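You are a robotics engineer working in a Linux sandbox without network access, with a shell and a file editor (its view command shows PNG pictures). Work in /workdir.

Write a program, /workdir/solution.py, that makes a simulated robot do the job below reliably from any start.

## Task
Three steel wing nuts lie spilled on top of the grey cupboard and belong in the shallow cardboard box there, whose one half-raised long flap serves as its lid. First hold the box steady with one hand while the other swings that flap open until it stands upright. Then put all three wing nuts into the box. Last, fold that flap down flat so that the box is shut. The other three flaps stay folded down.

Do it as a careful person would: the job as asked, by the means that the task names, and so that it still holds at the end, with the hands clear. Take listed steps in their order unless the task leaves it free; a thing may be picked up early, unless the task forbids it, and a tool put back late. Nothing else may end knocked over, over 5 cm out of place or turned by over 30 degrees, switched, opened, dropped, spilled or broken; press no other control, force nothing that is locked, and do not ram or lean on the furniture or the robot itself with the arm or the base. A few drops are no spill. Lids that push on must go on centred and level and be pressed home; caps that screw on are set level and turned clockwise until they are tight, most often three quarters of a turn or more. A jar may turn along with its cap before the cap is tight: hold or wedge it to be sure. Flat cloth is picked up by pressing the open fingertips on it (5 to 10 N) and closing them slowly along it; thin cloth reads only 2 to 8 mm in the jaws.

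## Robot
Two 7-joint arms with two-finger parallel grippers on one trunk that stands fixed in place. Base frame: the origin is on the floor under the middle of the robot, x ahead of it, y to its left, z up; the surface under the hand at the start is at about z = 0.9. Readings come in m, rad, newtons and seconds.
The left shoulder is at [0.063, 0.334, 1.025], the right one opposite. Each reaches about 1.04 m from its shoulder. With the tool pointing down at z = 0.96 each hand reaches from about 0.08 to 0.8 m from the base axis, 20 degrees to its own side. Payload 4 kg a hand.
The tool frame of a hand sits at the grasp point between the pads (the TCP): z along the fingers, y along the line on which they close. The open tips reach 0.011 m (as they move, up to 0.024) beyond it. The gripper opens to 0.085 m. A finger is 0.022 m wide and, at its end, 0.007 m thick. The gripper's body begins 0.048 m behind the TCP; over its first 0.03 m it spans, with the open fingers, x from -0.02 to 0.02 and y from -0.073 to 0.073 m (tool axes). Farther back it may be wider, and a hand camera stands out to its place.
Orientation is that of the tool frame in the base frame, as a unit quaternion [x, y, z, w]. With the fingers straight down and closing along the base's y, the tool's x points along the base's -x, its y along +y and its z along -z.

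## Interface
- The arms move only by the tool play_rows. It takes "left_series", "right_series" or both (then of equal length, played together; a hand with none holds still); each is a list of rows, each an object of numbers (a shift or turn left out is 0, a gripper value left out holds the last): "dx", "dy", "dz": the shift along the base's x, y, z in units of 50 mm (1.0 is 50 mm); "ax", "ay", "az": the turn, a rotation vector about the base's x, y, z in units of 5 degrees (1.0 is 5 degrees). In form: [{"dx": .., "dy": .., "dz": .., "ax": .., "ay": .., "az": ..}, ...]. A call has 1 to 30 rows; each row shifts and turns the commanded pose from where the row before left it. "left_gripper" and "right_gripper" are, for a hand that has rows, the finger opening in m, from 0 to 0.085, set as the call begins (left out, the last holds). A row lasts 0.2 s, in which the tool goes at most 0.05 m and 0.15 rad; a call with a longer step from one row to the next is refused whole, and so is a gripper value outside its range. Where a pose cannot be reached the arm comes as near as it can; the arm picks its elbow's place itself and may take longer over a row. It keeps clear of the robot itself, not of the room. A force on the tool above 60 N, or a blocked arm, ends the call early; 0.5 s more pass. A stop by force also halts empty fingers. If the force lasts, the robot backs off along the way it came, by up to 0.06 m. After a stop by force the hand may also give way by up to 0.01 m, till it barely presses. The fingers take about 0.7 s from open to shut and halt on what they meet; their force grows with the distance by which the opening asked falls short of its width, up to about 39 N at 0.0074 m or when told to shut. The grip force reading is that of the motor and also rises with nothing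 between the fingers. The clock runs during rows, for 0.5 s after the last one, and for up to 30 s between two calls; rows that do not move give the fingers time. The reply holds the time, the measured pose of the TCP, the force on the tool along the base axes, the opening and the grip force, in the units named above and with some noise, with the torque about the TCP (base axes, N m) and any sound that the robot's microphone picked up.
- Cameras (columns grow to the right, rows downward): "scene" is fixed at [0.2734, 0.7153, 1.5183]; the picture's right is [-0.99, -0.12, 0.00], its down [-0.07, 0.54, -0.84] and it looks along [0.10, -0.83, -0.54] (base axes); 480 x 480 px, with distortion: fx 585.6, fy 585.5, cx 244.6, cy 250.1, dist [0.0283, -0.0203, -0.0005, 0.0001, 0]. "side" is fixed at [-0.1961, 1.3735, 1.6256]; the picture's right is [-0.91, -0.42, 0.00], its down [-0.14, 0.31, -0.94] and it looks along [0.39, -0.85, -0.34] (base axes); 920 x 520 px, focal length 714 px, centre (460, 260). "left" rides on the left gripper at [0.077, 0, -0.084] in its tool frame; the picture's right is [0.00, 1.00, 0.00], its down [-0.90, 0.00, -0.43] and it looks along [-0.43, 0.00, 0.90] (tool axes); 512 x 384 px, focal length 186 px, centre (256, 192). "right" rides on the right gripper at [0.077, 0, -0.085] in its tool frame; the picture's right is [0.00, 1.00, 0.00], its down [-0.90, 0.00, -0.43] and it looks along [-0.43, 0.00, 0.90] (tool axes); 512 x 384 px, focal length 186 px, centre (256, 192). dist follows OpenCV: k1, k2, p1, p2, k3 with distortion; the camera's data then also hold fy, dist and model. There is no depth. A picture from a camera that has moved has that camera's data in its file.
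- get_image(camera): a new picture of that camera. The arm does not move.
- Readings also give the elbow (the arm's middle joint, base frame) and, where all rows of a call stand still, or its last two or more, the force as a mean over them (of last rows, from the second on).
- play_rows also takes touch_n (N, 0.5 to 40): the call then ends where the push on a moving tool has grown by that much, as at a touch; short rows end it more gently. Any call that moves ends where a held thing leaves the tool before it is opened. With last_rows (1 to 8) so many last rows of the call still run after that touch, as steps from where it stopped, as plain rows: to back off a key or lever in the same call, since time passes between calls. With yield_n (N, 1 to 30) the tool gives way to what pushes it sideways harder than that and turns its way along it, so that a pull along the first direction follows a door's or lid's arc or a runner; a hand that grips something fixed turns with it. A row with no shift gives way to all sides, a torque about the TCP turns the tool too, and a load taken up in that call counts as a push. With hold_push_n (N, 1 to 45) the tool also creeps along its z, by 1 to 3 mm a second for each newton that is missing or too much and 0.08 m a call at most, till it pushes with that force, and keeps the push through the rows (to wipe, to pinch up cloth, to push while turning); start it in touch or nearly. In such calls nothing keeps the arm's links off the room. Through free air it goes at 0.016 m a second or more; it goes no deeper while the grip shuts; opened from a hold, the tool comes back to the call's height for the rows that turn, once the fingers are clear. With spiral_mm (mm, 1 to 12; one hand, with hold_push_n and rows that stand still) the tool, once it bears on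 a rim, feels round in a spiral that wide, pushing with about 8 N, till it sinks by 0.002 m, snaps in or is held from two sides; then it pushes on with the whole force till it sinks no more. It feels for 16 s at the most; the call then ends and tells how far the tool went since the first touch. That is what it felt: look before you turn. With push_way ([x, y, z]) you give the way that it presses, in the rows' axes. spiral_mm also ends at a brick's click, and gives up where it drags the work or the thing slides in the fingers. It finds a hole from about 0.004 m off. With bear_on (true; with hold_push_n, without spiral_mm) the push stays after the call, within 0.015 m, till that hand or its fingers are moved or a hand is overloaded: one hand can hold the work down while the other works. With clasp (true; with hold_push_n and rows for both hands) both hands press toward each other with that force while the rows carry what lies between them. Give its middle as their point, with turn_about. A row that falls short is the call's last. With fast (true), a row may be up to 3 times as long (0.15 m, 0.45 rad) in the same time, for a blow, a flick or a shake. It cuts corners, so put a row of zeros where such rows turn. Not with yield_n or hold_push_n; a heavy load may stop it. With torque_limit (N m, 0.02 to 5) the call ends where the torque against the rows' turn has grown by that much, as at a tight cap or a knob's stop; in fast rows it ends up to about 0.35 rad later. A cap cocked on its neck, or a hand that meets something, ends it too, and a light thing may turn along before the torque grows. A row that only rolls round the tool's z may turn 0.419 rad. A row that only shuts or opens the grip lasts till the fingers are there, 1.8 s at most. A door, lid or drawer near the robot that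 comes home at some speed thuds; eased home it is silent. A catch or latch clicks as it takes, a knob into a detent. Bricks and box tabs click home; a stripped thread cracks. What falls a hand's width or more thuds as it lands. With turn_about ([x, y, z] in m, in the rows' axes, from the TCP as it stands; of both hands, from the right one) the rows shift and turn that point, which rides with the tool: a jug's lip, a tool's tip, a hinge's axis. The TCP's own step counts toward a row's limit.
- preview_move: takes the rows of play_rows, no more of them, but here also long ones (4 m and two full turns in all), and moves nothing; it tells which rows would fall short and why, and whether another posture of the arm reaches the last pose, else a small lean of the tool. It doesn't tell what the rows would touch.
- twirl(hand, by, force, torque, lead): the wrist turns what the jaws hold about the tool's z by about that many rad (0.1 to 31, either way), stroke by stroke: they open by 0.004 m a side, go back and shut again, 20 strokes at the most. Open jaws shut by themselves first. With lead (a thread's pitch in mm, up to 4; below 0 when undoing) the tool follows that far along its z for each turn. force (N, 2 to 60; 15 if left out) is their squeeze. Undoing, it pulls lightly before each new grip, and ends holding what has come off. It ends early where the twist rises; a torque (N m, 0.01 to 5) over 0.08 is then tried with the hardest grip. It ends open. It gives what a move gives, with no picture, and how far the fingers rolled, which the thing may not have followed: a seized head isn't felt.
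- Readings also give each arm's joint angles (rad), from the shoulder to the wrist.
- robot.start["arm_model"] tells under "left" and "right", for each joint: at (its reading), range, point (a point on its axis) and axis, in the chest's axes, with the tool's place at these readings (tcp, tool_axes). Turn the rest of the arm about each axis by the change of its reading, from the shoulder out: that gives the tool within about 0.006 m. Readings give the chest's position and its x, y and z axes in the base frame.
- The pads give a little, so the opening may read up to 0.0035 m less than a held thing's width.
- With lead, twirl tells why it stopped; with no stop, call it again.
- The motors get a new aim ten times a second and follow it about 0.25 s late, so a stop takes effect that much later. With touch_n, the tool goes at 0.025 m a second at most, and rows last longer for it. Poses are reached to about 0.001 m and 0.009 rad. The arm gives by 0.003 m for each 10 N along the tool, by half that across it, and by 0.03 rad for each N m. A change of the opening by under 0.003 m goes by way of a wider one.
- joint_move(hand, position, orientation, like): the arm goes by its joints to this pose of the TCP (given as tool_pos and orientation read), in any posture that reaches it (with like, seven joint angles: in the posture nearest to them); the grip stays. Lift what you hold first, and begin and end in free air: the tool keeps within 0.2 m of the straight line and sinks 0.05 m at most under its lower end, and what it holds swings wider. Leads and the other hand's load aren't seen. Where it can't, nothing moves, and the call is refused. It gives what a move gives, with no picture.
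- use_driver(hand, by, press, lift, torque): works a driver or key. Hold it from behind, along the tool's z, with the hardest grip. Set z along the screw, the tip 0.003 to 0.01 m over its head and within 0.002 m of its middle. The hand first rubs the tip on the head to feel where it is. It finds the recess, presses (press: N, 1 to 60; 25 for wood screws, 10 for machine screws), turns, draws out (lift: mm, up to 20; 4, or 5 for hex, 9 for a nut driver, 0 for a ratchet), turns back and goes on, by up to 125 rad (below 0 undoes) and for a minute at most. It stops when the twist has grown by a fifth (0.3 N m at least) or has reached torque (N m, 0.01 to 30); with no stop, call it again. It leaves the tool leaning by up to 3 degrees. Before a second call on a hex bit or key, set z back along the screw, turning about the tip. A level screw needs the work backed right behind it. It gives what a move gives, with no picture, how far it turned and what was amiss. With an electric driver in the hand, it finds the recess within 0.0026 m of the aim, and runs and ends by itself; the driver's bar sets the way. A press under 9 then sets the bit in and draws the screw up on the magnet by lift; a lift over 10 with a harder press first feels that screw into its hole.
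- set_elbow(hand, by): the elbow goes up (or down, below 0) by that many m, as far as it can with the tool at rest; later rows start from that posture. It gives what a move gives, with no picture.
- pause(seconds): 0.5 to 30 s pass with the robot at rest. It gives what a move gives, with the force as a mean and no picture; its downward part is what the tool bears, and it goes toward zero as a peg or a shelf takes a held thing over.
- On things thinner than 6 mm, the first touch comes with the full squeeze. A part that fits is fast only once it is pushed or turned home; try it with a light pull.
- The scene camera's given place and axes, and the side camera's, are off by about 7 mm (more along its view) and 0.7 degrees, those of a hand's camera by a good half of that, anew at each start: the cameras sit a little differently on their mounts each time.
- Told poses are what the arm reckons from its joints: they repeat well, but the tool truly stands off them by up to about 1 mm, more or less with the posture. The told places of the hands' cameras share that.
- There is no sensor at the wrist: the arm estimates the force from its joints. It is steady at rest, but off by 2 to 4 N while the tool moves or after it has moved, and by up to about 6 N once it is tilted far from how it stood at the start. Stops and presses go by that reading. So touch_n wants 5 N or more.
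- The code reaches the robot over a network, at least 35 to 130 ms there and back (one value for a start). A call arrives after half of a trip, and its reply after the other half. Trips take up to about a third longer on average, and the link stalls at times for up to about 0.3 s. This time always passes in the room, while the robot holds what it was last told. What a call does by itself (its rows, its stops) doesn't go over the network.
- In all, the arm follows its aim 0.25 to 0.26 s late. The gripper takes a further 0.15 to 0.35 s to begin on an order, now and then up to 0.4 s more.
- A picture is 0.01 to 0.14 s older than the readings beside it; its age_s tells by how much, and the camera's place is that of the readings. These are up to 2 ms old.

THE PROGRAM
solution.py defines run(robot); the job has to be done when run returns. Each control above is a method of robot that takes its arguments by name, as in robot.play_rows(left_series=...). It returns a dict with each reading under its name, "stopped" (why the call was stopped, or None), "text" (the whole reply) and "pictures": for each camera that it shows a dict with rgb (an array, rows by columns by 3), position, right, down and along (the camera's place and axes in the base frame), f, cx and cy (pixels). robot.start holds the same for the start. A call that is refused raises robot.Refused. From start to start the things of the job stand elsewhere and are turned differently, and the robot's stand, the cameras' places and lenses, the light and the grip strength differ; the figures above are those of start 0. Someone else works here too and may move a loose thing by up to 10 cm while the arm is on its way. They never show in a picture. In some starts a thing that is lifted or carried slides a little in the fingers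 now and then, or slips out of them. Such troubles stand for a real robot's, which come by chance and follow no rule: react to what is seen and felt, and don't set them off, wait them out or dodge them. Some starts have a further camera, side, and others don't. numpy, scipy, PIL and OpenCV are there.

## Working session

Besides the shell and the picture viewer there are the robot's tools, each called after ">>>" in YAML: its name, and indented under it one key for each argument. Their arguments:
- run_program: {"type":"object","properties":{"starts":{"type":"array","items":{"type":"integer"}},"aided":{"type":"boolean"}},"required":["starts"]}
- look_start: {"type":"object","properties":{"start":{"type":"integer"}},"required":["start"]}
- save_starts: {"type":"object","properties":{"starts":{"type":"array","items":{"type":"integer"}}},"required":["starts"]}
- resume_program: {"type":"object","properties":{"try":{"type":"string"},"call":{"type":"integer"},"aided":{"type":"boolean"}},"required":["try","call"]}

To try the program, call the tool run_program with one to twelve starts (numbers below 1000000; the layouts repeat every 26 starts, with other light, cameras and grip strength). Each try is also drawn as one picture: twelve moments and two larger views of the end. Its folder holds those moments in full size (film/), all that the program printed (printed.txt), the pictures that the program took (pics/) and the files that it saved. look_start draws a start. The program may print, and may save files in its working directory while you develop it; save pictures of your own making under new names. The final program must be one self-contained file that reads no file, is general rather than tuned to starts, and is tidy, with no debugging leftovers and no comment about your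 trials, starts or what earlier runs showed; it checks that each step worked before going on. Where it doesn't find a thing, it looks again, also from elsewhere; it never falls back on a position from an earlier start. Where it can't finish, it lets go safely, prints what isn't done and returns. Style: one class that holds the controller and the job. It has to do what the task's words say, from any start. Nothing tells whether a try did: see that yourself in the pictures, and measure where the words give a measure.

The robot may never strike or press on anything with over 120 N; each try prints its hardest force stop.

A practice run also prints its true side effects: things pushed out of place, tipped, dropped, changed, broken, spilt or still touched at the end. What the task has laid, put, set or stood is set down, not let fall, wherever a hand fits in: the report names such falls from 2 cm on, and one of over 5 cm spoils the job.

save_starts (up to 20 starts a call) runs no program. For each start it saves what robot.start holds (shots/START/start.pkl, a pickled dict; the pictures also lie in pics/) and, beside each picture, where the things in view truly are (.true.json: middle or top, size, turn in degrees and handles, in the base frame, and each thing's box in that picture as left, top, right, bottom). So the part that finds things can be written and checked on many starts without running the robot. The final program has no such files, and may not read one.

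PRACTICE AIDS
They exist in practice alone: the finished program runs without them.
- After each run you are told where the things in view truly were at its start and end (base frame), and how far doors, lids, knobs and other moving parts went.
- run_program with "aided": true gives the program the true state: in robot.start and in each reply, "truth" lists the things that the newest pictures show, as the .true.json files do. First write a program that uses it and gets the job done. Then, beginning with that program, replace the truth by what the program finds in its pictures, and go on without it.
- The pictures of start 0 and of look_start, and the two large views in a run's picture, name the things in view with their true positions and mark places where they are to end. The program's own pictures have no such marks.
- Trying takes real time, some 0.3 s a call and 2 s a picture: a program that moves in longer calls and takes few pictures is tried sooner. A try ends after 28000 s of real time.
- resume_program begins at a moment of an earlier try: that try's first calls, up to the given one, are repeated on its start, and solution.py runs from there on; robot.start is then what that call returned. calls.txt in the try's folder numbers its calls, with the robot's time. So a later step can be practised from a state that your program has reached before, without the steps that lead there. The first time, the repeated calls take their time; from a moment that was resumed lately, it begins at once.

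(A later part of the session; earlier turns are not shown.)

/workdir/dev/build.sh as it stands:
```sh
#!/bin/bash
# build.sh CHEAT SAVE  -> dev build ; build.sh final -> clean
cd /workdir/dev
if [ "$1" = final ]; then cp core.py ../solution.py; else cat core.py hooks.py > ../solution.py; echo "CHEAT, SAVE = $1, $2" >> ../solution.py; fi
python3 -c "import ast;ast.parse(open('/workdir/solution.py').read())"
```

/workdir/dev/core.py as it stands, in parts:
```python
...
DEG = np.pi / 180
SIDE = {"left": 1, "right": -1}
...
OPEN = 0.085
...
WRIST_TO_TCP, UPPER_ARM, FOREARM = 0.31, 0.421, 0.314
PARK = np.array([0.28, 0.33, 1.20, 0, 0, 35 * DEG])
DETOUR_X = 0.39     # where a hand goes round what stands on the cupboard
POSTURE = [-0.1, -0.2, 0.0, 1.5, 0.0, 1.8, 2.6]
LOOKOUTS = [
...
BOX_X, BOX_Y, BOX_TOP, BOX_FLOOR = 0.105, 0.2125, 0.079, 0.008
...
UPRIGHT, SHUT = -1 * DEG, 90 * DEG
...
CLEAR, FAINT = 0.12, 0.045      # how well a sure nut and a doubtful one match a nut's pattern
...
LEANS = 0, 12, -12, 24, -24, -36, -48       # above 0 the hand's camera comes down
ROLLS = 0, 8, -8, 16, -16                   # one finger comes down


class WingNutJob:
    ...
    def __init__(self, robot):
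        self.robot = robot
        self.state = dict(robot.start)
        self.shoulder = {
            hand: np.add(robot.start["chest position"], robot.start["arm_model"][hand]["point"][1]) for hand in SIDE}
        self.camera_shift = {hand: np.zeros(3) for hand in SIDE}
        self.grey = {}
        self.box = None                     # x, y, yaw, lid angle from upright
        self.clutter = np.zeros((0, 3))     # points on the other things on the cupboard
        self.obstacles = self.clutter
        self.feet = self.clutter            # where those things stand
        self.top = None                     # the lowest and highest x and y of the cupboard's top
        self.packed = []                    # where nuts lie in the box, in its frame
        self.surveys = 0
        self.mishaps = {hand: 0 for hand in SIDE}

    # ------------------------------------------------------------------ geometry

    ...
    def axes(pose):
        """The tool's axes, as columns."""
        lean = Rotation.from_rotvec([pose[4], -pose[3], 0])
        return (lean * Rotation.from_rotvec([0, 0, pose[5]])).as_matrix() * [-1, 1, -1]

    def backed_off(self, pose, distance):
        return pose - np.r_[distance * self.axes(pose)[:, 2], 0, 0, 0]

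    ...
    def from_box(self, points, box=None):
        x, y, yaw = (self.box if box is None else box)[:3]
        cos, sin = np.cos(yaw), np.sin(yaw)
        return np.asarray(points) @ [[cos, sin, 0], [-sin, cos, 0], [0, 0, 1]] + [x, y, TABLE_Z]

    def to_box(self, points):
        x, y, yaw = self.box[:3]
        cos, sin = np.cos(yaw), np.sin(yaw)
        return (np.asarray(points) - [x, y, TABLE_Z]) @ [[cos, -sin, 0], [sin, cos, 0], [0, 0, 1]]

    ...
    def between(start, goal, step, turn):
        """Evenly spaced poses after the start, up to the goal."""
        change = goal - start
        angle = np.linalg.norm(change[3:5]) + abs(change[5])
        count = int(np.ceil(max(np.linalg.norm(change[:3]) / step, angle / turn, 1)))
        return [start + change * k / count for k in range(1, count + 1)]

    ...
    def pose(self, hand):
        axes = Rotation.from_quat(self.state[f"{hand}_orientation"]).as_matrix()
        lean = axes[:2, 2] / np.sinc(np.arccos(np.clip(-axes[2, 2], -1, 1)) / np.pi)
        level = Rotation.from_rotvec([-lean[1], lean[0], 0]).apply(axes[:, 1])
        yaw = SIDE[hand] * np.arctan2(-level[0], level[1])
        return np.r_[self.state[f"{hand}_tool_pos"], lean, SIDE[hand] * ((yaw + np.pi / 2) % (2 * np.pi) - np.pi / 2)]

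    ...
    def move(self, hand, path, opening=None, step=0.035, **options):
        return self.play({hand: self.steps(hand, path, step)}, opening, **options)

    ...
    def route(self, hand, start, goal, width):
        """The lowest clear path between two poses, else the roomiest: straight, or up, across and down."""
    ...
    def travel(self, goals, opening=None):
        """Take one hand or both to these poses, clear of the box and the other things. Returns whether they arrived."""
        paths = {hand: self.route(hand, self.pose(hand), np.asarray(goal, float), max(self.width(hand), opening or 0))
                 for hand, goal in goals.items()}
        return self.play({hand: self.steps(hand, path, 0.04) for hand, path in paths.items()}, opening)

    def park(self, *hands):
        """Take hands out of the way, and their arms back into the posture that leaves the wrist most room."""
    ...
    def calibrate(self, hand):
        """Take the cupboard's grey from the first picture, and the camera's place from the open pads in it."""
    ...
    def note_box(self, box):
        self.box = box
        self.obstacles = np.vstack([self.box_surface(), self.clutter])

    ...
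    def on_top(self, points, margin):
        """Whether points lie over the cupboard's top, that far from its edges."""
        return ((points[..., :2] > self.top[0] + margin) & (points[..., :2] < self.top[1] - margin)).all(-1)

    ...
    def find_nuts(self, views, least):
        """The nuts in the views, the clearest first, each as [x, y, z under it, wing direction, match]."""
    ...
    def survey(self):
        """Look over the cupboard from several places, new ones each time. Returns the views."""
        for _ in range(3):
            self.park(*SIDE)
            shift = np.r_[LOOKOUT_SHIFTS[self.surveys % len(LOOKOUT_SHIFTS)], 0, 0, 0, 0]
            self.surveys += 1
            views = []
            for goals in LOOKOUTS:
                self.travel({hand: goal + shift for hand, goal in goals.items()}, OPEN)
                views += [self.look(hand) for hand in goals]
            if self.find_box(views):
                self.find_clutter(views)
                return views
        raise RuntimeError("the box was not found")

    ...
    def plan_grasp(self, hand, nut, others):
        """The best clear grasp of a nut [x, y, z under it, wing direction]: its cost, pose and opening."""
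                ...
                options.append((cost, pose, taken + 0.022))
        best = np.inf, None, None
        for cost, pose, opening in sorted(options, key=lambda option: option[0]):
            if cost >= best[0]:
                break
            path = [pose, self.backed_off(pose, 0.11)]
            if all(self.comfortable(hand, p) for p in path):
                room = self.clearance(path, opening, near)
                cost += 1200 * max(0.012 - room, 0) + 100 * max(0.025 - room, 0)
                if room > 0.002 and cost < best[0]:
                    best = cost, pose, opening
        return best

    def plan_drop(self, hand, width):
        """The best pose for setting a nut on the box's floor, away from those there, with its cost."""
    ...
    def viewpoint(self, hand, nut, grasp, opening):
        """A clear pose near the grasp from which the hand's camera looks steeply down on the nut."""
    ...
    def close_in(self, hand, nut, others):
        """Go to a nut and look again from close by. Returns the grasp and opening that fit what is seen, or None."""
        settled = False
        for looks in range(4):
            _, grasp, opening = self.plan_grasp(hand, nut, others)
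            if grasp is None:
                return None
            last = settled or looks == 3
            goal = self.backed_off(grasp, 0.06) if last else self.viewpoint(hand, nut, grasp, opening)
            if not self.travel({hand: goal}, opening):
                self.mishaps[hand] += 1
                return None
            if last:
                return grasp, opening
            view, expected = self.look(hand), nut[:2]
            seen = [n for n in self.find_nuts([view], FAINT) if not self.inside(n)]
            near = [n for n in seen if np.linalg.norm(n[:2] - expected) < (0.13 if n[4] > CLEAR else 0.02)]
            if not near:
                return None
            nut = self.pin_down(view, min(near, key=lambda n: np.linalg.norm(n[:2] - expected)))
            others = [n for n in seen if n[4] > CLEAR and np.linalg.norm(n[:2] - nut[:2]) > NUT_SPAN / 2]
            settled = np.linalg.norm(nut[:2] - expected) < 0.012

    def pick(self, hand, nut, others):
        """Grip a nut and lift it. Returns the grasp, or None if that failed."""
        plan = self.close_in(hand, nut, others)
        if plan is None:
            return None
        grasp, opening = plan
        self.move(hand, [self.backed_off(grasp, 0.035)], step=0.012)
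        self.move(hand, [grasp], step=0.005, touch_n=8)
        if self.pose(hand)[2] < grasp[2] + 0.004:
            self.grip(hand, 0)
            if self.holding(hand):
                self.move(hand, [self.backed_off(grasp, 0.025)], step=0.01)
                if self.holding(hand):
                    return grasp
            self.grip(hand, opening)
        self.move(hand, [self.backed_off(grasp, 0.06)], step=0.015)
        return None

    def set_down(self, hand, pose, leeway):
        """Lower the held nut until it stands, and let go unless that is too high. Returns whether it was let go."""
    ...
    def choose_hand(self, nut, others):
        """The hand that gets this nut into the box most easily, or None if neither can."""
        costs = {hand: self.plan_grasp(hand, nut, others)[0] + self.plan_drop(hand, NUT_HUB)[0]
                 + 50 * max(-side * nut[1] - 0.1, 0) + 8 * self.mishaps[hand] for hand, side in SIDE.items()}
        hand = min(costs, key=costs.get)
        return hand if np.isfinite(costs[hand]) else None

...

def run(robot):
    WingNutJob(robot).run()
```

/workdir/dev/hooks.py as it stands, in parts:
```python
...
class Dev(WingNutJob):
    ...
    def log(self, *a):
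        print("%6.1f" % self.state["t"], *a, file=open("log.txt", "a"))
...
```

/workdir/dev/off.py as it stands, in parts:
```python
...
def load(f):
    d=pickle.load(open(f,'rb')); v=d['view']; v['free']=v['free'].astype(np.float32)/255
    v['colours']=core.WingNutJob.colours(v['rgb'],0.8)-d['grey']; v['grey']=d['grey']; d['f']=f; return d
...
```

```bash
cd /workdir/dev; ./build.sh final; python3 summ.py 020 | cut -c1-420; awk '/ nuts /{f=1} f' ../runs/020_start2622/log.txt | head -16 | cut -c1-420
```

```text
020_start2622 picks FTTFFFFFFF placed TT surveys 10 lid -1/-1.6
       69.2   play right 17 0.034 None [  0.382   0.22    0.996  13.874  -0.978 -37.746] w 0.0335 F [0.4, -1.1, 0.5] E1.31 SHORT right hand out of reach, approached as far as the arm can: row 16 (row 16: the arm would meet the other ar
      152.0   play right 4 None None [  0.386   0.244   0.979  14.249   3.068 -21.147] w 0.0364 F [0.3, -0.3, 1.4] E1.29 SHORT right hand out of reach, approached as far as the arm can: row 2 (row 2: the arm would meet the other arm; s
      154.9   play right 12 None 8 [  0.39    0.245   0.966  14.25    3.053 -21.261] w 0.0364 F [-0.5, 0.3, 0.3] E1.21 SHORT right hand out of reach, approached as far as the arm can: row 4 (row 4: the arm would meet the other arm; sho
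      186.9   play right 17 0.034 None [  0.382   0.22    0.995  13.971  -1.36  -37.6  ] w 0.0335 F [1.7, 0.6, 1.5] E1.31 SHORT right hand out of reach, approached as far as the arm can: row 16 (row 16: the arm would meet the other arm
      208.1   play right 17 0.035835123713895786 None [  0.362   0.206   1.001  22.944  -4.9   -30.315] w 0.036 F [1.3, -1.7, 0.0] E1.33 SHORT right hand out of reach, approached as far as the arm can: row 15 (row 15: the arm would mee
      264.1   play right 17 0.034 None [  0.38    0.218   0.997  13.769  -0.897 -37.381] w 0.0344 F [0.8, -0.6, 1.7] E1.32 SHORT right hand out of reach, approached as far as the arm can: row 16 (row 16: the arm would meet the other ar
  58.9 nuts [  0.406   0.243   0.9   -37.5     0.177] [ 0.473 -0.095  0.9   75.     0.169] [ 0.419 -0.221  0.9    7.5    0.144] [ 0.445 -0.063  0.9   75.     0.083] +3 1.1s
  58.9 true ([0.418, -0.223, 0.91], -173.0, 0) ([0.473, -0.094, 0.91], 70.0, 0) ([0.405, 0.246, 0.91], -37.0, 0)
  58.9 grasp left [  0.406   0.243   0.9   -37.5     0.177] 9.3 [  0.401   0.243   0.929  14.39   -0.958 142.5  ] w0.034 room 0.014 0.0s
  58.9 drop left 0.012 none 0.2s
  58.9 grasp right [  0.406   0.243   0.9   -37.5     0.177] 6.8 [  0.401   0.243   0.929  14.39   -0.958 -37.5  ] w0.034 room 0.014 0.0s
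  58.9 drop right 0.012 -0.6 [0.042 0.036 0.034] [ 9.996 -0.3   -1.717] room 0.012 0.0s
  63.1   play left 4 None None [ 0.28   0.33   1.2   -0.144  0.075 34.913] w 0.0853 F [0.2, 2.2, 0.7] J [-0.2 -0.2 -0.1  1.5 -0.   1.8  2.6] E1.44 
  63.1   play right 8 None None [  0.279  -0.331   1.2    -0.075   0.143 -34.66 ] w 0.0848 F [1.2, 0.5, 1.5] J [ 0.5 -0.2  0.3  1.6  0.1  1.8  2.4] E1.43 
  65.2 parked [-0.2 -0.2 -0.1  1.5 -0.   1.8  2.6] [-0.  -0.2  0.   1.5 -0.   1.8  2.5]
  65.2 grasp right [  0.406   0.243   0.9   -37.5     0.177] 6.4 [  0.401   0.243   0.929  14.39   -0.958 -37.5  ] w0.034 room 0.014 0.0s
  69.2   play right 17 0.034 None [  0.382   0.22    0.996  13.874  -0.978 -37.746] w 0.0335 F [0.4, -1.1, 0.5] J [ 1.   0.8 -0.5  0.9  0.6  1.5  1.1] E1.31 SHORT right hand out of reach, approached as far as the arm can: row 16 (row 16: the arm would meet the other arm; short by 0.027 m and 0.017 rad)
  69.2 PICKED False 0.0335
  69.2 grasp left [ 0.473 -0.095  0.9   75.     0.169] 1.4 [ 0.473 -0.095  0.926  0.     0.    75.   ] w0.034 room 0.036 0.0s
  69.2 drop left 0.012 none 0.2s
  69.2 grasp right [ 0.473 -0.095  0.9   75.     0.169] 2.3 [   0.473   -0.095    0.926    0.      -0.    -105.   ] w0.034 room 0.036 0.0s
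  69.2 drop right 0.012 0.0 [0.042 0.036 0.034] [ 9.996 -0.3   -1.717] room 0.012 0.0s
```

```bash
cd /workdir; cmp dev/core.py solution.py && echo "solution = core"; ls shots/22/pics shots/13/pics | grep png; python3 - <<'E'
import cv2, numpy as np, glob, json
fs=[f for s in (22,13,0,5,9) for f in glob.glob(f'shots/{s}/pics/*side.png')][:2]
print(fs)
for f in fs: print(json.load(open(f[:-4]+'.json'))['position'])
a=[cv2.resize(cv2.imread(f),(640,362)) for f in fs]
b=[cv2.resize(cv2.imread(f'shots/22/pics/000_{c}.png'),(640,480)) for c in ('left','right')]
cv2.imwrite('/tmp/room.png',np.vstack([np.hstack(a),np.hstack(b)]))
E
```

```text
solution = core
000_left.png
000_right.png
000_scene.png
000_side.png
000_left.png
000_right.png
000_scene.png
000_side.png
['shots/22/pics/000_side.png', 'shots/13/pics/000_side.png']
[-0.0152, 1.0715, 1.415]
[-0.0731, 0.6703, 1.3057]
```

View /tmp/room.png

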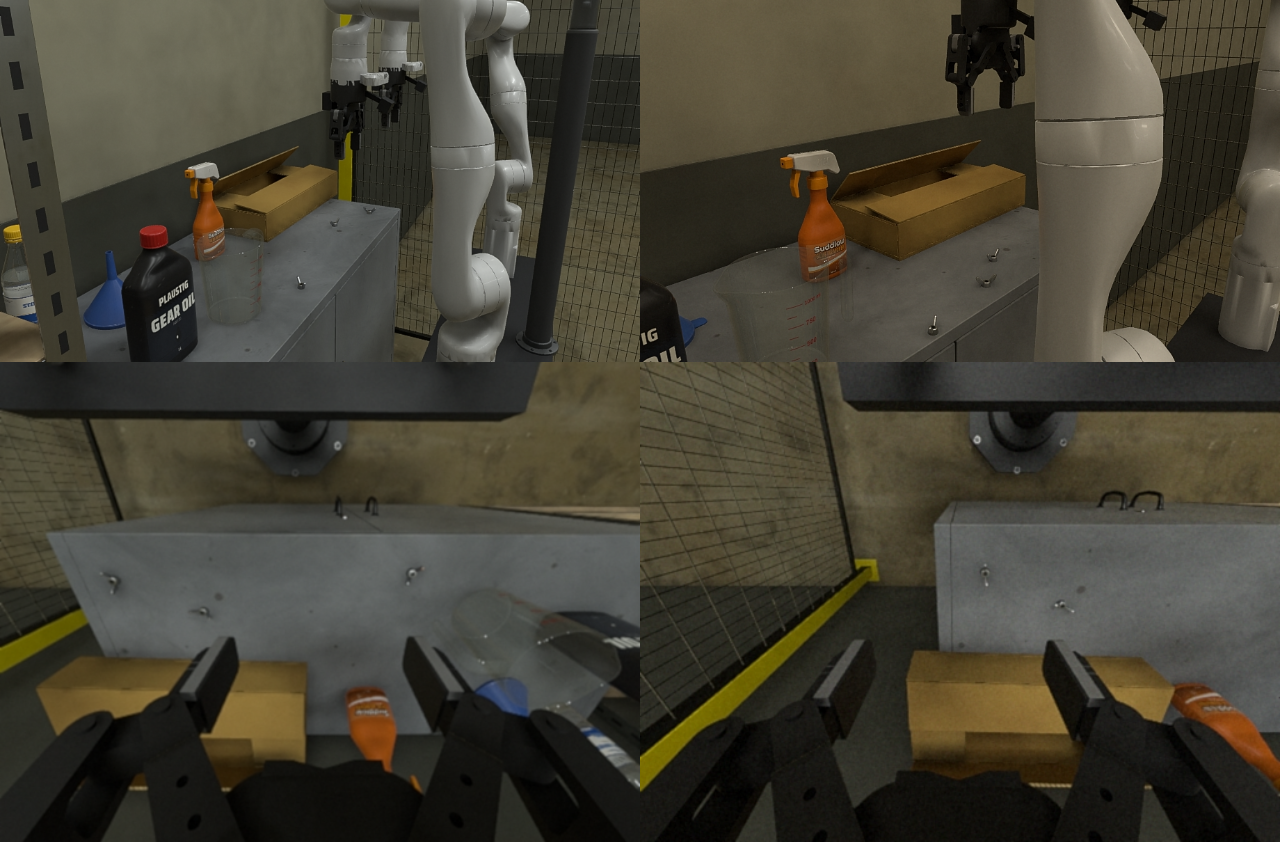

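```bash
cd /workdir; grep -c "would meet" runs/01[2-9]*/log.txt runs/02*/log.txt 2>/dev/null | grep -v ":0"; grep -h "SHORT" runs/01[4-8]*/log.txt | sed 's/J \[[^]]*\]//' | cut -c1-250 | head; cd dev; python3 - <<'E'
s=open('core.py').read()
def rep(a,b):
    global s
    assert s.count(a)==1,(s.count(a),a)
    s=s.replace(a,b)
rep('''PARK = np.array([0.28, 0.33, 1.20, 0, 0, 35 * DEG])
''','''PARK = np.array([0.28, 0.33, 1.20, 0, 0, 35 * DEG])
ASIDE = [0.195, 0.53, 1.22, 0, 0, 80 * DEG]     # where the left hand waits while the right reaches across
''')
rep('''                self.park(*SIDE)
                grasp = self.pick(hand, nut, nuts) if hand else None
''','''                self.park(*SIDE)
                if hand == "right" and nut[1] > 0:
                    self.travel({"left": ASIDE})
                grasp = self.pick(hand, nut, nuts) if hand else None
''')
open('core.py','w').write(s)
E
./build.sh 0 0
```

```text
runs/012_start22/log.txt:2
runs/020_start2622/log.txt:7
  73.3   play left 5 0.045 None [ 0.428  0.009  1.022 40.124  0.324 90.69 ] w 0.0449 F [1.2, 0.5, -1.4]  E1.43 SHORT
  50.6   play left 5 0.045 None [ 0.439 -0.068  1.019 39.765 -0.083 90.   ] w 0.0453 F [-0.8, 0.0, -0.7]  E1.41 SHORT
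 112.5   play left 5 0.045 None [ 0.441 -0.001  1.02  40.049 -0.121 89.655] w 0.0451 F [0.4, 1.5, -1.5]  E1.42 SHORT
  42.2   play left 5 0.045 None [ 0.41   0.084  1.02  39.684  3.246 94.829] w 0.0452 F [2.1, 0.2, -2.3]  E1.44 SHORT
  74.5   play left 5 0.045 None [ 0.453  0.052  1.021 39.977  1.82  92.845] w 0.0448 F [-0.1, -0.9, 0.7]  E1.43 SHORT
  45.9   play left 5 0.045 None [ 0.442 -0.046  1.022 40.201 -0.121 89.655] w 0.0452 F [-1.0, 0.2, -1.0]  E1.42 SHORT
  48.2   play left 5 0.045 None [ 0.439 -0.066  1.02  40.202 -0.044 90.345] w 0.0453 F [-0.3, -0.2, 0.3]  E1.41 SHORT
 104.0   play left 5 0.045 None [ 0.5    0.007  1.02  39.917 -0.368 89.655] w 0.0448 F [-1.6, -0.5, 0.1]  E1.42 SHORT
  39.6   play left 5 0.045 None [ 0.443  0.058  1.023 39.76   0.501 91.206] w 0.0448 F [0.3, 1.6, 1.5]  E1.44 SHORT
  42.8   play left 5 0.045 None [ 0.44   0.024  1.021 40.124  0.324 90.69 ] w 0.0452 F [0.2, 0.0, -0.1]  E1.43 SHORT
```

>>> run_program:
  starts: [2622,126,152,143]
  aided: true

```text
start 2622: the program ran to its end; ended at 221 s after 125 calls; force stops 0; side effects: none; picture: runs/021_start2622/film.png
truly, at the start (base frame, m): sample carton middle [0.681, -0.137, 0.937], turned 88.0 degrees; sample carton front flap middle [0.75, -0.139, 1.011], turned to 45.0 degrees (shut 90.0, open 0.0); wing nut middle [0.418, -0.223, 0.91], turned -173.0 degrees; wing nut middle [0.473, -0.094, 0.91], turned 70.0 degrees; wing nut middle [0.405, 0.246, 0.91], turned -37.0 degrees; glue remover spray trigger middle [0.67, 0.235, 1.08], turned to -0.0 degrees (shut 0.0, open 20.0); measuring jug middle [0.48, 0.365, 0.972], turned -90.0 degrees; sample carton back flap middle [0.625, -0.135, 0.982], turned to 84.0 degrees (shut 90.0, open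 0.0); glue remover spray middle [0.67, 0.205, 1.012], turned -90.0 degrees; sample carton right flap middle [0.686, 0.026, 0.972], turned to 89.4 degrees (shut 90.0, open 0.0); sample carton left flap middle [0.676, -0.3, 0.972], turned to 89.4 degrees (shut 90.0, open 0.0)
truly, at the end (base frame, m): sample carton middle [0.682, -0.137, 0.937], turned 88.0 degrees; sample carton front flap middle [0.737, -0.139, 0.977], turned to 90.6 degrees (shut 90.0, open 0.0); wing nut middle [0.73, -0.139, 0.918], turned 177.0 degrees; wing nut middle [0.73, -0.175, 0.918], turned 178.0 degrees; wing nut middle [0.731, -0.104, 0.918], turned -1.0 degrees; measuring jug middle [0.48, 0.365, 0.972], turned -90.0 degrees; lid middle [0.5, 0.544, 1.115], turned -90.0 degrees; gear oil bottle middle [0.5, 0.544, 1.011], turned -90.0 degrees; glue remover spray trigger middle [0.67, 0.235, 1.08], turned to -0.0 degrees (shut 0.0, open 20.0)
truly, parts that move: sample carton front flap turns from 90 (shut) to 0 (open) degrees: 45 at the start, -1.4 to 90.6 on the way, 90.6 at the end; glue remover spray trigger turns from 0 (shut) to 20 (open) degrees: -0 at the start, -0 to -0 on the way, -0 at the end; sample carton back flap turns from 90 (shut) to 0 (open) degrees: 84 at the start, 84 to 90.6 on the way, 90.4 at the end; sample carton right flap turns from 90 (shut) to 0 (open) degrees: 89.4 at the start, 89.4 to 90.1 on the way, 90 at the end; sample carton left flap turns from 90 (shut) to 0 (open) degrees: 89.4 at the start, 89.4 to 90.1 on the way, 90 at the end

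start 126: the program ran to its end; ended at 207 s after 115 calls; force stops 0; side effects: none; picture: runs/021_start126/film.png
truly, at the start (base frame, m): sample carton middle [0.681, -0.137, 0.937], turned 88.0 degrees; sample carton front flap middle [0.75, -0.139, 1.011], turned to 45.0 degrees (shut 90.0, open 0.0); wing nut middle [0.418, -0.223, 0.91], turned -173.0 degrees; sample carton top [0.681, -0.137, 0.908], turned 88.0 degrees; wing nut middle [0.473, -0.094, 0.91], turned 70.0 degrees; wing nut middle [0.405, 0.246, 0.91], turned -37.0 degrees; glue remover spray trigger middle [0.67, 0.235, 1.08], turned to -0.0 degrees (shut 0.0, open 20.0); measuring jug middle [0.48, 0.365, 0.972], turned -90.0 degrees; glue remover spray middle [0.67, 0.205, 1.012], turned -90.0 degrees; sample carton back flap middle [0.625, -0.135, 0.982], turned to 84.0 degrees (shut 90.0, open 0.0); sample carton right flap middle [0.686, 0.026, 0.972], turned to 89.4 degrees (shut 90.0, open 0.0); sample carton left flap middle [0.676, -0.3, 0.972], turned to 89.4 degrees (shut 90.0, open 0.0)
truly, at the end (base frame, m): sample carton middle [0.682, -0.137, 0.937], turned 88.0 degrees; sample carton front flap middle [0.737, -0.139, 0.977], turned to 90.6 degrees (shut 90.0, open 0.0); wing nut middle [0.727, -0.177, 0.918], turned 180.0 degrees; sample carton top [0.682, -0.137, 0.908], turned 88.0 degrees; wing nut middle [0.728, -0.142, 0.918], turned 177.0 degrees; wing nut middle [0.729, -0.105, 0.918], turned -3.0 degrees; measuring jug middle [0.48, 0.365, 0.972], turned -90.0 degrees; lid middle [0.5, 0.544, 1.115], turned -90.0 degrees; gear oil bottle middle [0.5, 0.544, 1.011], turned -90.0 degrees; glue remover spray trigger middle [0.67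, 0.235, 1.08], turned to -0.0 degrees (shut 0.0, open 20.0)
truly, parts that move: sample carton front flap turns from 90 (shut) to 0 (open) degrees: 45 at the start, -0.3 to 90.6 on the way, 90.6 at the end; glue remover spray trigger turns from 0 (shut) to 20 (open) degrees: -0 at the start, -0 to -0 on the way, -0 at the end; sample carton back flap turns from 90 (shut) to 0 (open) degrees: 84 at the start, 84 to 90.6 on the way, 90.4 at the end; sample carton right flap turns from 90 (shut) to 0 (open) degrees: 89.4 at the start, 89.4 to 90.1 on the way, 90 at the end; sample carton left flap turns from 90 (shut) to 0 (open) degrees: 89.4 at the start, 89.4 to 90.1 on the way, 90 at the end

start 152: the program ran to its end; ended at 218 s after 116 calls; force stops 0; side effects: none; picture: runs/021_start152/film.png
truly, at the start (base frame, m): sample carton middle [0.681, -0.137, 0.937], turned 88.0 degrees; sample carton front flap middle [0.75, -0.139, 1.011], turned to 45.0 degrees (shut 90.0, open 0.0); wing nut middle [0.418, -0.223, 0.91], turned -173.0 degrees; sample carton top [0.681, -0.137, 0.908], turned 88.0 degrees; wing nut middle [0.473, -0.094, 0.91], turned 70.0 degrees; wing nut middle [0.405, 0.246, 0.91], turned -37.0 degrees; sample carton back flap middle [0.625, -0.135, 0.982], turned to 84.0 degrees (shut 90.0, open 0.0); sample carton left flap middle [0.676, -0.3, 0.972], turned to 89.4 degrees (shut 90.0, open 0.0); glue remover spray trigger middle [0.67, 0.235, 1.08], turned to -0.0 degrees (shut 0.0, open 20.0); measuring jug middle [0.48, 0.364, 0.972], turned -90.0 degrees; glue remover spray middle [0.67, 0.204, 1.012], turned -90.0 degrees; sample carton right flap middle [0.686, 0.026, 0.972], turned to 89.4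 degrees (shut 90.0, open 0.0)
truly, at the end (base frame, m): sample carton middle [0.682, -0.137, 0.937], turned 88.0 degrees; sample carton front flap middle [0.737, -0.139, 0.977], turned to 90.6 degrees (shut 90.0, open 0.0); wing nut middle [0.732, -0.081, 0.918], turned 178.0 degrees; sample carton top [0.682, -0.137, 0.908], turned 88.0 degrees; wing nut middle [0.73, -0.12, 0.918], turned 177.0 degrees; wing nut middle [0.726, -0.181, 0.918], turned -3.0 degrees; measuring jug middle [0.48, 0.364, 0.972], turned -90.0 degrees; lid middle [0.5, 0.544, 1.115], turned -90.0 degrees; gear oil bottle middle [0.5, 0.544, 1.011], turned -90.0 degrees; glue remover spray trigger middle [0.67, 0.235, 1.08], turned to -0.0 degrees (shut 0.0, open 20.0)
truly, parts that move: sample carton front flap turns from 90 (shut) to 0 (open) degrees: 45 at the start, 0.2 to 90.6 on the way, 90.6 at the end; sample carton back flap turns from 90 (shut) to 0 (open) degrees: 84 at the start, 84 to 90.6 on the way, 90.4 at the end; sample carton left flap turns from 90 (shut) to 0 (open) degrees: 89.4 at the start, 89.4 to 90 on the way, 90 at the end; glue remover spray trigger turns from 0 (shut) to 20 (open) degrees: -0 at the start, -0 to -0 on the way, -0 at the end; sample carton right flap turns from 90 (shut) to 0 (open) degrees: 89.4 at the start, 89.4 to 90 on the way, 90 at the end

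start 143: the program ran to its end; ended at 224 s after 115 calls; force stops 0; side effects: none; picture: runs/021_start143/film.png
truly, at the start (base frame, m): sample carton middle [0.674, -0.101, 0.937], turned 91.0 degrees; sample carton front flap middle [0.743, -0.1, 1.011], turned to 45.0 degrees (shut 90.0, open 0.0); wing nut middle [0.388, 0.076, 0.91], turned -120.0 degrees; wing nut middle [0.438, -0.009, 0.91], turned 91.0 degrees; wing nut middle [0.361, 0.233, 0.91], turned -61.0 degrees; glue remover spray trigger middle [0.628, 0.271, 1.08], turned to -0.0 degrees (shut 0.0, open 20.0); sample carton back flap middle [0.618, -0.101, 0.982], turned to 84.0 degrees (shut 90.0, open 0.0); glue remover spray middle [0.628, 0.241, 1.012], turned -90.0 degrees; measuring jug middle [0.438, 0.401, 0.972], turned -90.0 degrees; sample carton right flap middle [0.672, 0.062, 0.972], turned to 89.4 degrees (shut 90.0, open 0.0); sample carton left flap middle [0.676, -0.264, 0.972], turned to 89.4 degrees (shut 90.0, open 0.0)
truly, at the end (base frame, m): sample carton middle [0.673, -0.1, 0.937], turned 91.0 degrees; sample carton front flap middle [0.729, -0.1, 0.977], turned to 90.6 degrees (shut 90.0, open 0.0); wing nut middle [0.717, -0.102, 0.918], turned 0.0 degrees; wing nut middle [0.716, -0.139, 0.918], turned -179.0 degrees; wing nut middle [0.718, -0.066, 0.918], turned 0.0 degrees; measuring jug middle [0.438, 0.401, 0.972], turned -90.0 degrees; lid middle [0.458, 0.58, 1.115], turned -90.0 degrees; gear oil bottle middle [0.458, 0.58, 1.011], turned -90.0 degrees; glue remover spray trigger middle [0.628, 0.271, 1.08], turned to -0.0 degrees (shut 0.0, open 20.0); glue remover spray middle [0.628, 0.241, 1.012], turned -90.0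 degrees
truly, parts that move: sample carton front flap turns from 90 (shut) to 0 (open) degrees: 45 at the start, 1.4 to 90.6 on the way, 90.6 at the end; glue remover spray trigger turns from 0 (shut) to 20 (open) degrees: -0 at the start, -0 to -0 on the way, -0 at the end; sample carton back flap turns from 90 (shut) to 0 (open) degrees: 84 at the start, 84 to 90.6 on the way, 90.4 at the end; sample carton right flap turns from 90 (shut) to 0 (open) degrees: 89.4 at the start, 89.4 to 90.2 on the way, 90 at the end; sample carton left flap turns from 90 (shut) to 0 (open) degrees: 89.4 at the start, 89.4 to 90.2 on the way, 90 at the end
```

```bash
cd /workdir/dev; python3 summ.py 021 | sed 's/J \[[^]]*\]//' | cut -c1-330; grep -h "play left .* \[ *0.19[45]" ../runs/021*/log.txt | cut -c1-200 | head -4
```

```text
021_start126 picks TTT placed TTT surveys 2 lid -0/-0.3 -0/-0.3 49/48.6 90/90.6
      201.8   play right 11 None None [  0.714  -0.213   1.209  20.179  -1.052 -14.467] w 0.0 F [-0.4, 0.1, 2.2] E1.30 SHORT right hand out of reach, approached as far as the arm can: row 7 (row 7: joint 4 at its end (1 is at the shoul
021_start143 picks TTT placed TTT surveys 2 lid 1/1.4 1/1.4 50/50.1 92/90.6
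      218.4   play right 11 None None [  0.707  -0.174   1.21   20.404   0.211 -11.78 ] w 0.0 F [-0.7, -0.3, -2.1] E1.30 SHORT right hand out of reach, approached as far as the arm can: row 7 (row 7: joint 4 at its end (1 is at the sho
021_start152 picks TTT placed TTT surveys 2 lid -3/0.2 -2/0.2 49/50.1 90/90.6
       92.5   play right 6 None None [ 0.706 -0.179  1.022  9.861 -0.523 -2.071] w 0.0264 F [0.9, 0.9, 1.3] E1.31 SHORT
      212.5   play right 11 None None [  0.713  -0.212   1.209  20.072  -1.088 -15.405] w 0.0 F [0.7, 0.4, -0.7] E1.30 SHORT right hand out of reach, approached as far as the arm can: row 7 (row 7: joint 4 at its end (1 is at the shoul
021_start2622 picks TTT placed TTT surveys 2 lid -1/-1.4 -0/-1.4 11/11.6 50/49.7 90/90.6
      216.7   play right 11 None None [  0.713  -0.213   1.209  20.091  -0.863 -14.12 ] w 0.0 F [1.3, 0.6, 2.2] E1.31 SHORT right hand out of reach, approached as far as the arm can: row 7 (row 7: joint 4 at its end (1 is at the should
  66.1   play left 8 None None [ 0.194  0.53   1.22  -0.147  0.176 79.861] w 0.0848 F [-1.1, -0.6, 0.1] J [-0.3 -0.2  0.5  1.4  0.1  1.9  2.6] E1.44 
  67.7   play left 8 None None [ 0.195  0.531  1.22   0.06  -0.249 80.345] w 0.0848 F [1.5, 0.4, -0.7] J [-0.4 -0.2  0.4  1.4  0.1  1.9  2.6] E1.44 
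 137.6   play left 8 None None [ 0.195  0.53   1.219 -0.042 -0.485 80.096] w 0.0848 F [1.0, 0.0, -0.7] J [-0.4 -0.2  0.4  1.4  0.1  1.9  2.6] E1.44 
  65.7   play left 8 None None [ 0.195  0.531  1.22  -0.161  0.014 79.773] w 0.0853 F [-0.4, 0.2, -2.2] J [-0.4 -0.2  0.5  1.4  0.1  1.9  2.6] E1.44 
```

```bash
cd /workdir; for s in 2622 126; do echo == $s; awk '/PLACED/{n++} n==3' runs/021_start$s/log.txt | grep -E "play right|box " | sed 's/J \[[^]]*\]//' | sed -n 3,20p | cut -c1-200; done
```

```text
== 2622
 157.1   play right 8 None None [  0.523  -0.192   1.19   24.28   -1.013 -11.865] w 0.0268 F [1.8, 0.5, 0.2]  E1.44 
 159.4   play right 7 None None [  0.721  -0.201   1.131  12.551  -0.268 -11.891] w 0.0268 F [1.0, -0.2, 0.7]  E1.28 
 159.4 box 2 [ 0.683 -0.137 -1.883 -0.275] match 0.99 true ([0.682, -0.137], -2.0, [-1.4]) 0.1s
 163.1   play right 16 0.05 None [  0.736  -0.228   1.086  40.001  -1.188 -91.983] w 0.05 F [1.3, -0.4, 0.3]  E1.40 
 166.9   play right 17 None 6 [  0.767  -0.23    1.088  40.257  -1.246 -91.898] w 0.0512 F [-0.4, 0.6, 2.2]  E1.39 
 167.7   play right 2 None None [  0.767  -0.23    1.087  40.257  -1.246 -91.898] w 0.0512 F [-1.7, 0.1, 2.7]  E1.39 
 168.8   play right 8 None 8 [  0.767  -0.23    1.084  40.079  -1.212 -91.811] w 0.0504 F [-1.0, 0.0, -0.7]  E1.39 stopped in row 3 (right hand): TOUCH
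 171.7   play right 13 None 15 [  0.731  -0.229   1.067  41.746  -1.327 -91.822] w 0.0555 F [1.2, 0.9, 1.4]  E1.40 stopped in row 6 (right hand): TOUCH
 172.9   play right 4 None None [  0.698  -0.229   1.104  41.746  -1.327 -91.822] w 0.05 F [2.8, -0.4, 0.9]  E1.42 
 176.6   play right 16 None None [  0.722  -0.199   1.13   12.096  -0.233 -12.006] w 0.05 F [2.1, -1.1, 0.9]  E1.26 
 179.0   play right 7 None None [  0.522  -0.192   1.191  25.203  -1.022 -11.993] w 0.05 F [1.5, -1.0, 1.7]  E1.44 
 179.0 box 2 [ 0.683 -0.137 -1.845 11.232] match 0.99 true ([0.682, -0.137], -2.0, [11.6]) 0.1s
 182.4   play right 14 0.05 None [  0.714  -0.228   1.081  39.929  -1.044 -91.811] w 0.05 F [2.7, -0.4, 0.1]  E1.41 
 186.2   play right 17 None 6 [  0.746  -0.229   1.089  40.11   -1.018 -91.726] w 0.05 F [0.2, -0.5, 0.5]  E1.40 
 187.0   play right 2 None None [  0.746  -0.229   1.089  40.036  -0.934 -91.726] w 0.05 F [0.4, -0.1, 0.4]  E1.40 
 188.9   play right 8 None 8 [  0.75   -0.229   1.068  40.036  -0.934 -91.726] w 0.05 F [1.5, -0.8, 1.9]  E1.39 
 192.7   play right 13 None 15 [  0.693  -0.227   1.028  40.004  -1.339 -91.466] w 0.05 F [3.2, 0.8, 0.1]  E1.41 
 193.9   play right 4 None None [  0.661  -0.227   1.065  40.001  -1.399 -91.638] w 0.05 F [1.4, -0.8, 0.5]  E1.43 
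== 126
 159.5   play right 8 None None [  0.52   -0.194   1.191  25.127  -0.666 -11.993] w 0.0269 F [-1.0, 0.9, 0.5]  E1.44 
 161.9   play right 7 None None [  0.719  -0.2     1.13   11.933  -0.69  -12.121] w 0.0269 F [-0.3, 0.4, 1.4]  E1.27 
 161.9 box 2 [ 0.683 -0.137 -2.258 -0.075] match 0.99 true ([0.682, -0.137], -2.0, [-0.3]) 0.1s
 166.6   play right 16 0.05 None [  0.736  -0.228   1.084  40.177  -1.493 -91.898] w 0.0496 F [-1.8, 1.2, 1.2]  E1.40 
 170.4   play right 17 None 6 [  0.764  -0.232   1.087  40.174  -1.343 -92.416] w 0.0499 F [-5.9, 1.0, 1.9]  E1.39 
 171.2   play right 2 None None [  0.765  -0.232   1.087  40.248  -1.428 -92.416] w 0.0506 F [-5.4, 1.1, 2.5]  E1.39 
 172.4   play right 9 None 8 [  0.766  -0.233   1.083  40.022  -1.34  -92.416] w 0.0499 F [-3.9, 0.6, 1.2]  E1.39 stopped in row 3 (right hand): TOUCH
 176.7   play right 13 None 15 [  0.693  -0.227   1.029  39.654  -1.767 -92.24 ] w 0.0499 F [-0.4, -0.3, 2.5]  E1.41 
 177.9   play right 4 None None [  0.661  -0.226   1.067  39.654  -1.767 -92.24 ] w 0.0499 F [-0.6, 1.4, 0.7]  E1.43 
 181.8   play right 16 None None [  0.721  -0.199   1.131  12.078  -0.395 -12.464] w 0.0499 F [-0.5, 0.4, 0.7]  E1.26 
 184.5   play right 7 None None [  0.52   -0.191   1.19   25.112  -0.806 -12.11 ] w 0.0499 F [-1.3, 0.5, 0.7]  E1.44 
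 184.5 box 2 [ 0.684 -0.138 -2.326 48.874] match 0.99 true ([0.682, -0.137], -2.0, [48.6]) 0.1s
 187.4   play right 8 0 None [  0.744  -0.233   1.076  29.824  -1.253 -17.736] w 0.0 F [-0.8, 0.6, 0.8]  E1.38 
 192.2   play right 13 None 15 [  0.709  -0.231   1.018  29.731  -0.963 -17.132] w 0.0 F [-0.5, 0.7, 2.8]  E1.39 
 198.0   play right 31 None 7 [  0.707  -0.231   1.004  30.148  -1.381 -17.15 ] w 0.0 F [-0.2, 0.1, 3.8]  E1.39 stopped in row 26 (right hand): TOUCH
 199.4   play right 5 None None [  0.706  -0.231   1.054  30.164  -1.267 -17.15 ] w 0.0 F [-0.7, 1.6, 0.9]  E1.40 
 201.8   play right 11 None None [  0.714  -0.213   1.209  20.179  -1.052 -14.467] w 0.0 F [-0.4, 0.1, 2.2]  E1.30 SHORT right hand out of reach, approached as far as the arm can: row 7 (row 7: joint 
 204.5   play right 6 None None [  0.521  -0.191   1.19   25.027  -0.759 -12.473] w 0.0 F [-0.9, 0.8, 2.2]  E1.44 
```

```bash
cd /workdir/dev; python3 - <<'E'
s=open('core.py').read()
def rep(a,b):
    global s
    assert s.count(a)==1,(s.count(a),a)
    s=s.replace(a,b)
rep('''ROLLS = 0, 8, -8, 16, -16                   # one finger comes down
''','''ROLLS = 0, 8, -8, 16, -16                   # one finger comes down
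ALIKE = [0.03] * 3 + [10 * DEG, 10 * DEG, 18 * DEG]     # how little two poses differ that count as the same grasp
''')
rep('''        self.mishaps = {hand: 0 for hand in SIDE}
''','''        self.mishaps = {hand: 0 for hand in SIDE}
        self.failed_grasps = []
''')
rep('''                cost += 1200 * max(0.012 - room, 0) + 100 * max(0.025 - room, 0)
''','''                cost += 1200 * max(0.012 - room, 0) + 100 * max(0.025 - room, 0)
                cost += 6 * sum((np.abs(pose - failed) < ALIKE).all() for failed in self.failed_grasps)
''')
rep('''                self.mishaps[hand] += 1
                return None
''','''                self.mishaps[hand] += 1
                self.failed_grasps.append(grasp)
                return None
''')
rep('''        self.move(hand, [self.backed_off(grasp, 0.06)], step=0.015)
        return None
''','''        self.move(hand, [self.backed_off(grasp, 0.06)], step=0.015)
        self.failed_grasps.append(grasp)
        return None
''')
open('core.py','w').write(s)
h=open('hooks.py').read()
h=h.replace('''def run(robot):
    {2: Spill, 3: Fumble, 4: Hold}''','''class Reach(Dev):
    """Previews the whole way of a pick and place for nuts at shifted places."""
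    def run(self):
        for hand in SIDE: self.calibrate(hand)
        nuts = [n for n in self.find_nuts(self.survey(), CLEAR)][:3]
        self.note_box(np.r_[self.box[:3], UPRIGHT]); self.park(*SIDE)
        log, self.log = self.log, lambda *a: None
        rng = np.random.default_rng(1); cases = []
        while len(cases) < 90:
            n = nuts[len(cases) % 3].copy(); a = rng.uniform(0, 2 * np.pi)
            n[:2] += rng.uniform(0.04, 0.1) * np.array([np.cos(a), np.sin(a)]); n[3] = rng.uniform(-1.57, 1.57)
            b = np.abs(self.to_box(n[:3])[:2]) - [BOX_X, BOX_Y]
            if b.max() < 0.025 or not self.on_top(n[:3], 0.02) or np.linalg.norm(self.feet[:, :2] - n[:2], axis=1).min() < 0.025: continue
            cases.append((n, self.choose_hand(n, [])))
        bad = 0
        for aside in (False, True):
            if aside: self.travel({"left": ASIDE})
            for n, hand in cases:
                if hand is None:
                    if not aside: log("NOGRASP", n / [1, 1, 1, DEG, 1]); bad += 1
                    continue
                if (hand == "right" and n[1] > 0) != aside: continue
                _, g, w = self.plan_grasp(hand, n, []); now = self.pose(hand)
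                vp = self.viewpoint(hand, n, g, w); hover = self.backed_off(g, 0.06); lift = self.backed_off(g, 0.025)
                path = [now] + self.route(hand, now, vp, OPEN) + (self.route(hand, vp, hover, w) if not np.allclose(vp, hover) else []) + [g]
                k = len(path)
                keep = dict(self.state)
                self.state[hand + "_tool_pos"] = lift[:3].tolist(); self.state[hand + "_orientation"] = Rotation.from_matrix(self.axes(lift)).as_quat().tolist()
                _, d = self.plan_drop(hand, 0.0125); self.state = keep
                above = self.backed_off(d, 0.092 / -self.axes(d)[2, 2])
                path += [lift] + self.route(hand, lift, np.r_[self.from_box([-0.05, *self.to_box(above[:3])[1:]]), above[3:]], 0.0125) + [above, d]
                poses = [path[0]]; mark = 0
                for i, (a, b) in enumerate(zip(path, path[1:])):
                    if np.abs(a - b).max() > 1e-4: poses += self.between(a, b, 0.3, 0.7)
                    if i == k - 2: mark = len(poses) - 1
                try: t = self.robot.preview_move(**{hand + "_series": list(map(self.row, poses, poses[1:]))[:30]})["text"]
                except self.robot.Refused as e: t = "REFUSED short " + str(e)
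                if "short" in t and "no row" not in t.lower(): bad += 1; log("BAD", hand, n / [1, 1, 1, DEG, 1], g[3:] / DEG, "grasp row", mark, "of", len(poses) - 1, t.replace("\\n", " ")[:330])
                else: log("ok", hand, t.replace("\\n", " ")[:100])
        log("bad", bad, "of", len(cases)); self.log = log
        self.park(*SIDE)

def run(robot):
    {2: Spill, 3: Fumble, 4: Hold, 5: Reach}''')
open('hooks.py','w').write(h)
E
./build.sh 0 5
```

```text
(no output)
```

>>> run_program:
  starts: [22,23]
  aided: true

```text
start 22: the program ran to its end; ended at 80 s after 107 calls; force stops 0; side effects: none; picture: runs/022_start22/film.png
truly, at the start (base frame, m): sample carton middle [0.681, -0.137, 0.937], turned 88.0 degrees; sample carton front flap middle [0.75, -0.139, 1.011], turned to 45.0 degrees (shut 90.0, open 0.0); wing nut middle [0.418, -0.223, 0.91], turned -173.0 degrees; sample carton top [0.681, -0.137, 0.908], turned 88.0 degrees; wing nut middle [0.473, -0.094, 0.91], turned 70.0 degrees; wing nut middle [0.405, 0.246, 0.91], turned -37.0 degrees; sample carton back flap middle [0.625, -0.135, 0.982], turned to 84.0 degrees (shut 90.0, open 0.0); glue remover spray trigger middle [0.67, 0.235, 1.08], turned to -0.0 degrees (shut 0.0, open 20.0); measuring jug middle [0.48, 0.365, 0.972], turned -90.0 degrees; sample carton left flap middle [0.676, -0.3, 0.972], turned to 89.4 degrees (shut 90.0, open 0.0); glue remover spray middle [0.67, 0.205, 1.012], turned -90.0 degrees; sample carton right flap middle [0.686, 0.026, 0.972], turned to 89.4 degrees (shut 90.0, open 0.0)
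truly, at the end (base frame, m): sample carton middle [0.681, -0.137, 0.937], turned 88.0 degrees; sample carton front flap middle [0.75, -0.139, 1.011], turned to 45.0 degrees (shut 90.0, open 0.0); wing nut middle [0.418, -0.223, 0.91], turned -173.0 degrees; sample carton top [0.681, -0.137, 0.908], turned 88.0 degrees; wing nut middle [0.473, -0.094, 0.91], turned 70.0 degrees; wing nut middle [0.405, 0.246, 0.91], turned -37.0 degrees; measuring jug middle [0.48, 0.365, 0.972], turned -90.0 degrees; lid middle [0.5, 0.544, 1.115], turned -90.0 degrees; gear oil bottle middle [0.5, 0.544, 1.011], turned -90.0 degrees; glue remover spray trigger middle [0.67, 0.235, 1.08], turned to -0.0 degrees (shut 0.0, open 20.0)
truly, parts that move: sample carton front flap turns from 90 (shut) to 0 (open) degrees: 45 at the start, 45 to 45 on the way, 45 at the end; sample carton back flap turns from 90 (shut) to 0 (open) degrees: 84 at the start, 84 to 84 on the way, 84 at the end; glue remover spray trigger turns from 0 (shut) to 20 (open) degrees: -0 at the start, -0 to -0 on the way, -0 at the end; sample carton left flap turns from 90 (shut) to 0 (open) degrees: 89.4 at the start, 89.4 to 89.4 on the way, 89.4 at the end; sample carton right flap turns from 90 (shut) to 0 (open) degrees: 89.4 at the start, 89.4 to 89.4 on the way, 89.4 at the end

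start 23: the program ran to its end; ended at 66 s after 106 calls; force stops 0; side effects: none; picture: runs/022_start23/film.png
truly, at the start (base frame, m): sample carton middle [0.505, 0.0, 0.937], turned 90.0 degrees; sample carton front flap middle [0.574, 0.0, 1.011], turned to 45.0 degrees (shut 90.0, open 0.0); wing nut middle [0.354, 0.076, 0.91], turned -34.0 degrees; sample carton top [0.505, 0.0, 0.908], turned 90.0 degrees; wing nut middle [0.345, -0.042, 0.91], turned -82.0 degrees; wing nut middle [0.33, 0.22, 0.91], turned -168.0 degrees; sample carton back flap middle [0.449, 0.0, 0.982], turned to 84.0 degrees (shut 90.0, open 0.0); sample carton left flap middle [0.505, -0.163, 0.972], turned to 89.4 degrees (shut 90.0, open 0.0); glue remover spray trigger middle [0.565, 0.321, 1.08], turned to -0.0 degrees (shut 0.0, open 20.0); sample carton right flap middle [0.505, 0.163, 0.972], turned to 89.4 degrees (shut 90.0, open 0.0); glue remover spray middle [0.565, 0.29, 1.012], turned -90.0 degrees; measuring jug middle [0.375, 0.45, 0.972], turned -90.0 degrees
truly, at the end (base frame, m): sample carton middle [0.505, 0.0, 0.937], turned 90.0 degrees; sample carton front flap middle [0.574, 0.0, 1.011], turned to 45.0 degrees (shut 90.0, open 0.0); wing nut middle [0.354, 0.076, 0.91], turned -34.0 degrees; sample carton top [0.505, 0.0, 0.908], turned 90.0 degrees; wing nut middle [0.345, -0.042, 0.91], turned -82.0 degrees; wing nut middle [0.33, 0.22, 0.91], turned -168.0 degrees; measuring jug middle [0.375, 0.45, 0.972], turned -90.0 degrees; glue remover spray trigger middle [0.565, 0.321, 1.08], turned to -0.0 degrees (shut 0.0, open 20.0); lid middle [0.395, 0.63, 1.115], turned -90.0 degrees; glue remover spray middle [0.565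, 0.29, 1.012], turned -90.0 degrees; sample carton right flap middle [0.505, 0.163, 0.972], turned to 89.4 degrees (shut 90.0, open 0.0); sample carton left flap middle [0.505, -0.163, 0.972], turned to 89.4 degrees (shut 90.0, open 0.0); gear oil bottle middle [0.395, 0.63, 1.011], turned -90.0 degrees; sample carton back flap middle [0.449, 0.0, 0.982], turned to 84.0 degrees (shut 90.0, open 0.0)
truly, parts that move: sample carton front flap turns from 90 (shut) to 0 (open) degrees: 45 at the start, 45 to 45 on the way, 45 at the end; sample carton back flap turns from 90 (shut) to 0 (open) degrees: 84 at the start, 84 to 84 on the way, 84 at the end; sample carton left flap turns from 90 (shut) to 0 (open) degrees: 89.4 at the start, 89.4 to 89.4 on the way, 89.4 at the end; glue remover spray trigger turns from 0 (shut) to 20 (open) degrees: -0 at the start, -0 to -0 on the way, -0 at the end; sample carton right flap turns from 90 (shut) to 0 (open) degrees: 89.4 at the start, 89.4 to 89.4 on the way, 89.4 at the end
```

```bash
cd /workdir; for d in runs/022_*; do echo == $d; grep -m2 " ok " $d/log.txt | cut -c1-200; grep -E "BAD|NOGRASP| bad " $d/log.txt | cut -c1-400 | tail -12; done
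```

```text
== runs/022_start22
  25.7 ok right every row is in reach
  25.7 ok right every row is in reach
  70.2 BAD right [  0.436   0.305   0.9   -22.255   0.17 ] [  47.562    6.469 -172.255] grasp row 6 of 17 right hand would fall short: row 8 (row 8: the arm would meet the other arm; short by 0.027 m and 0.0 rad; another posture of the arm reaches the last pose)
  70.2 bad 1 of 90
== runs/022_start23
  19.9 ok left every row is in reach
  19.9 ok left every row is in reach
  61.0 bad 0 of 90
```

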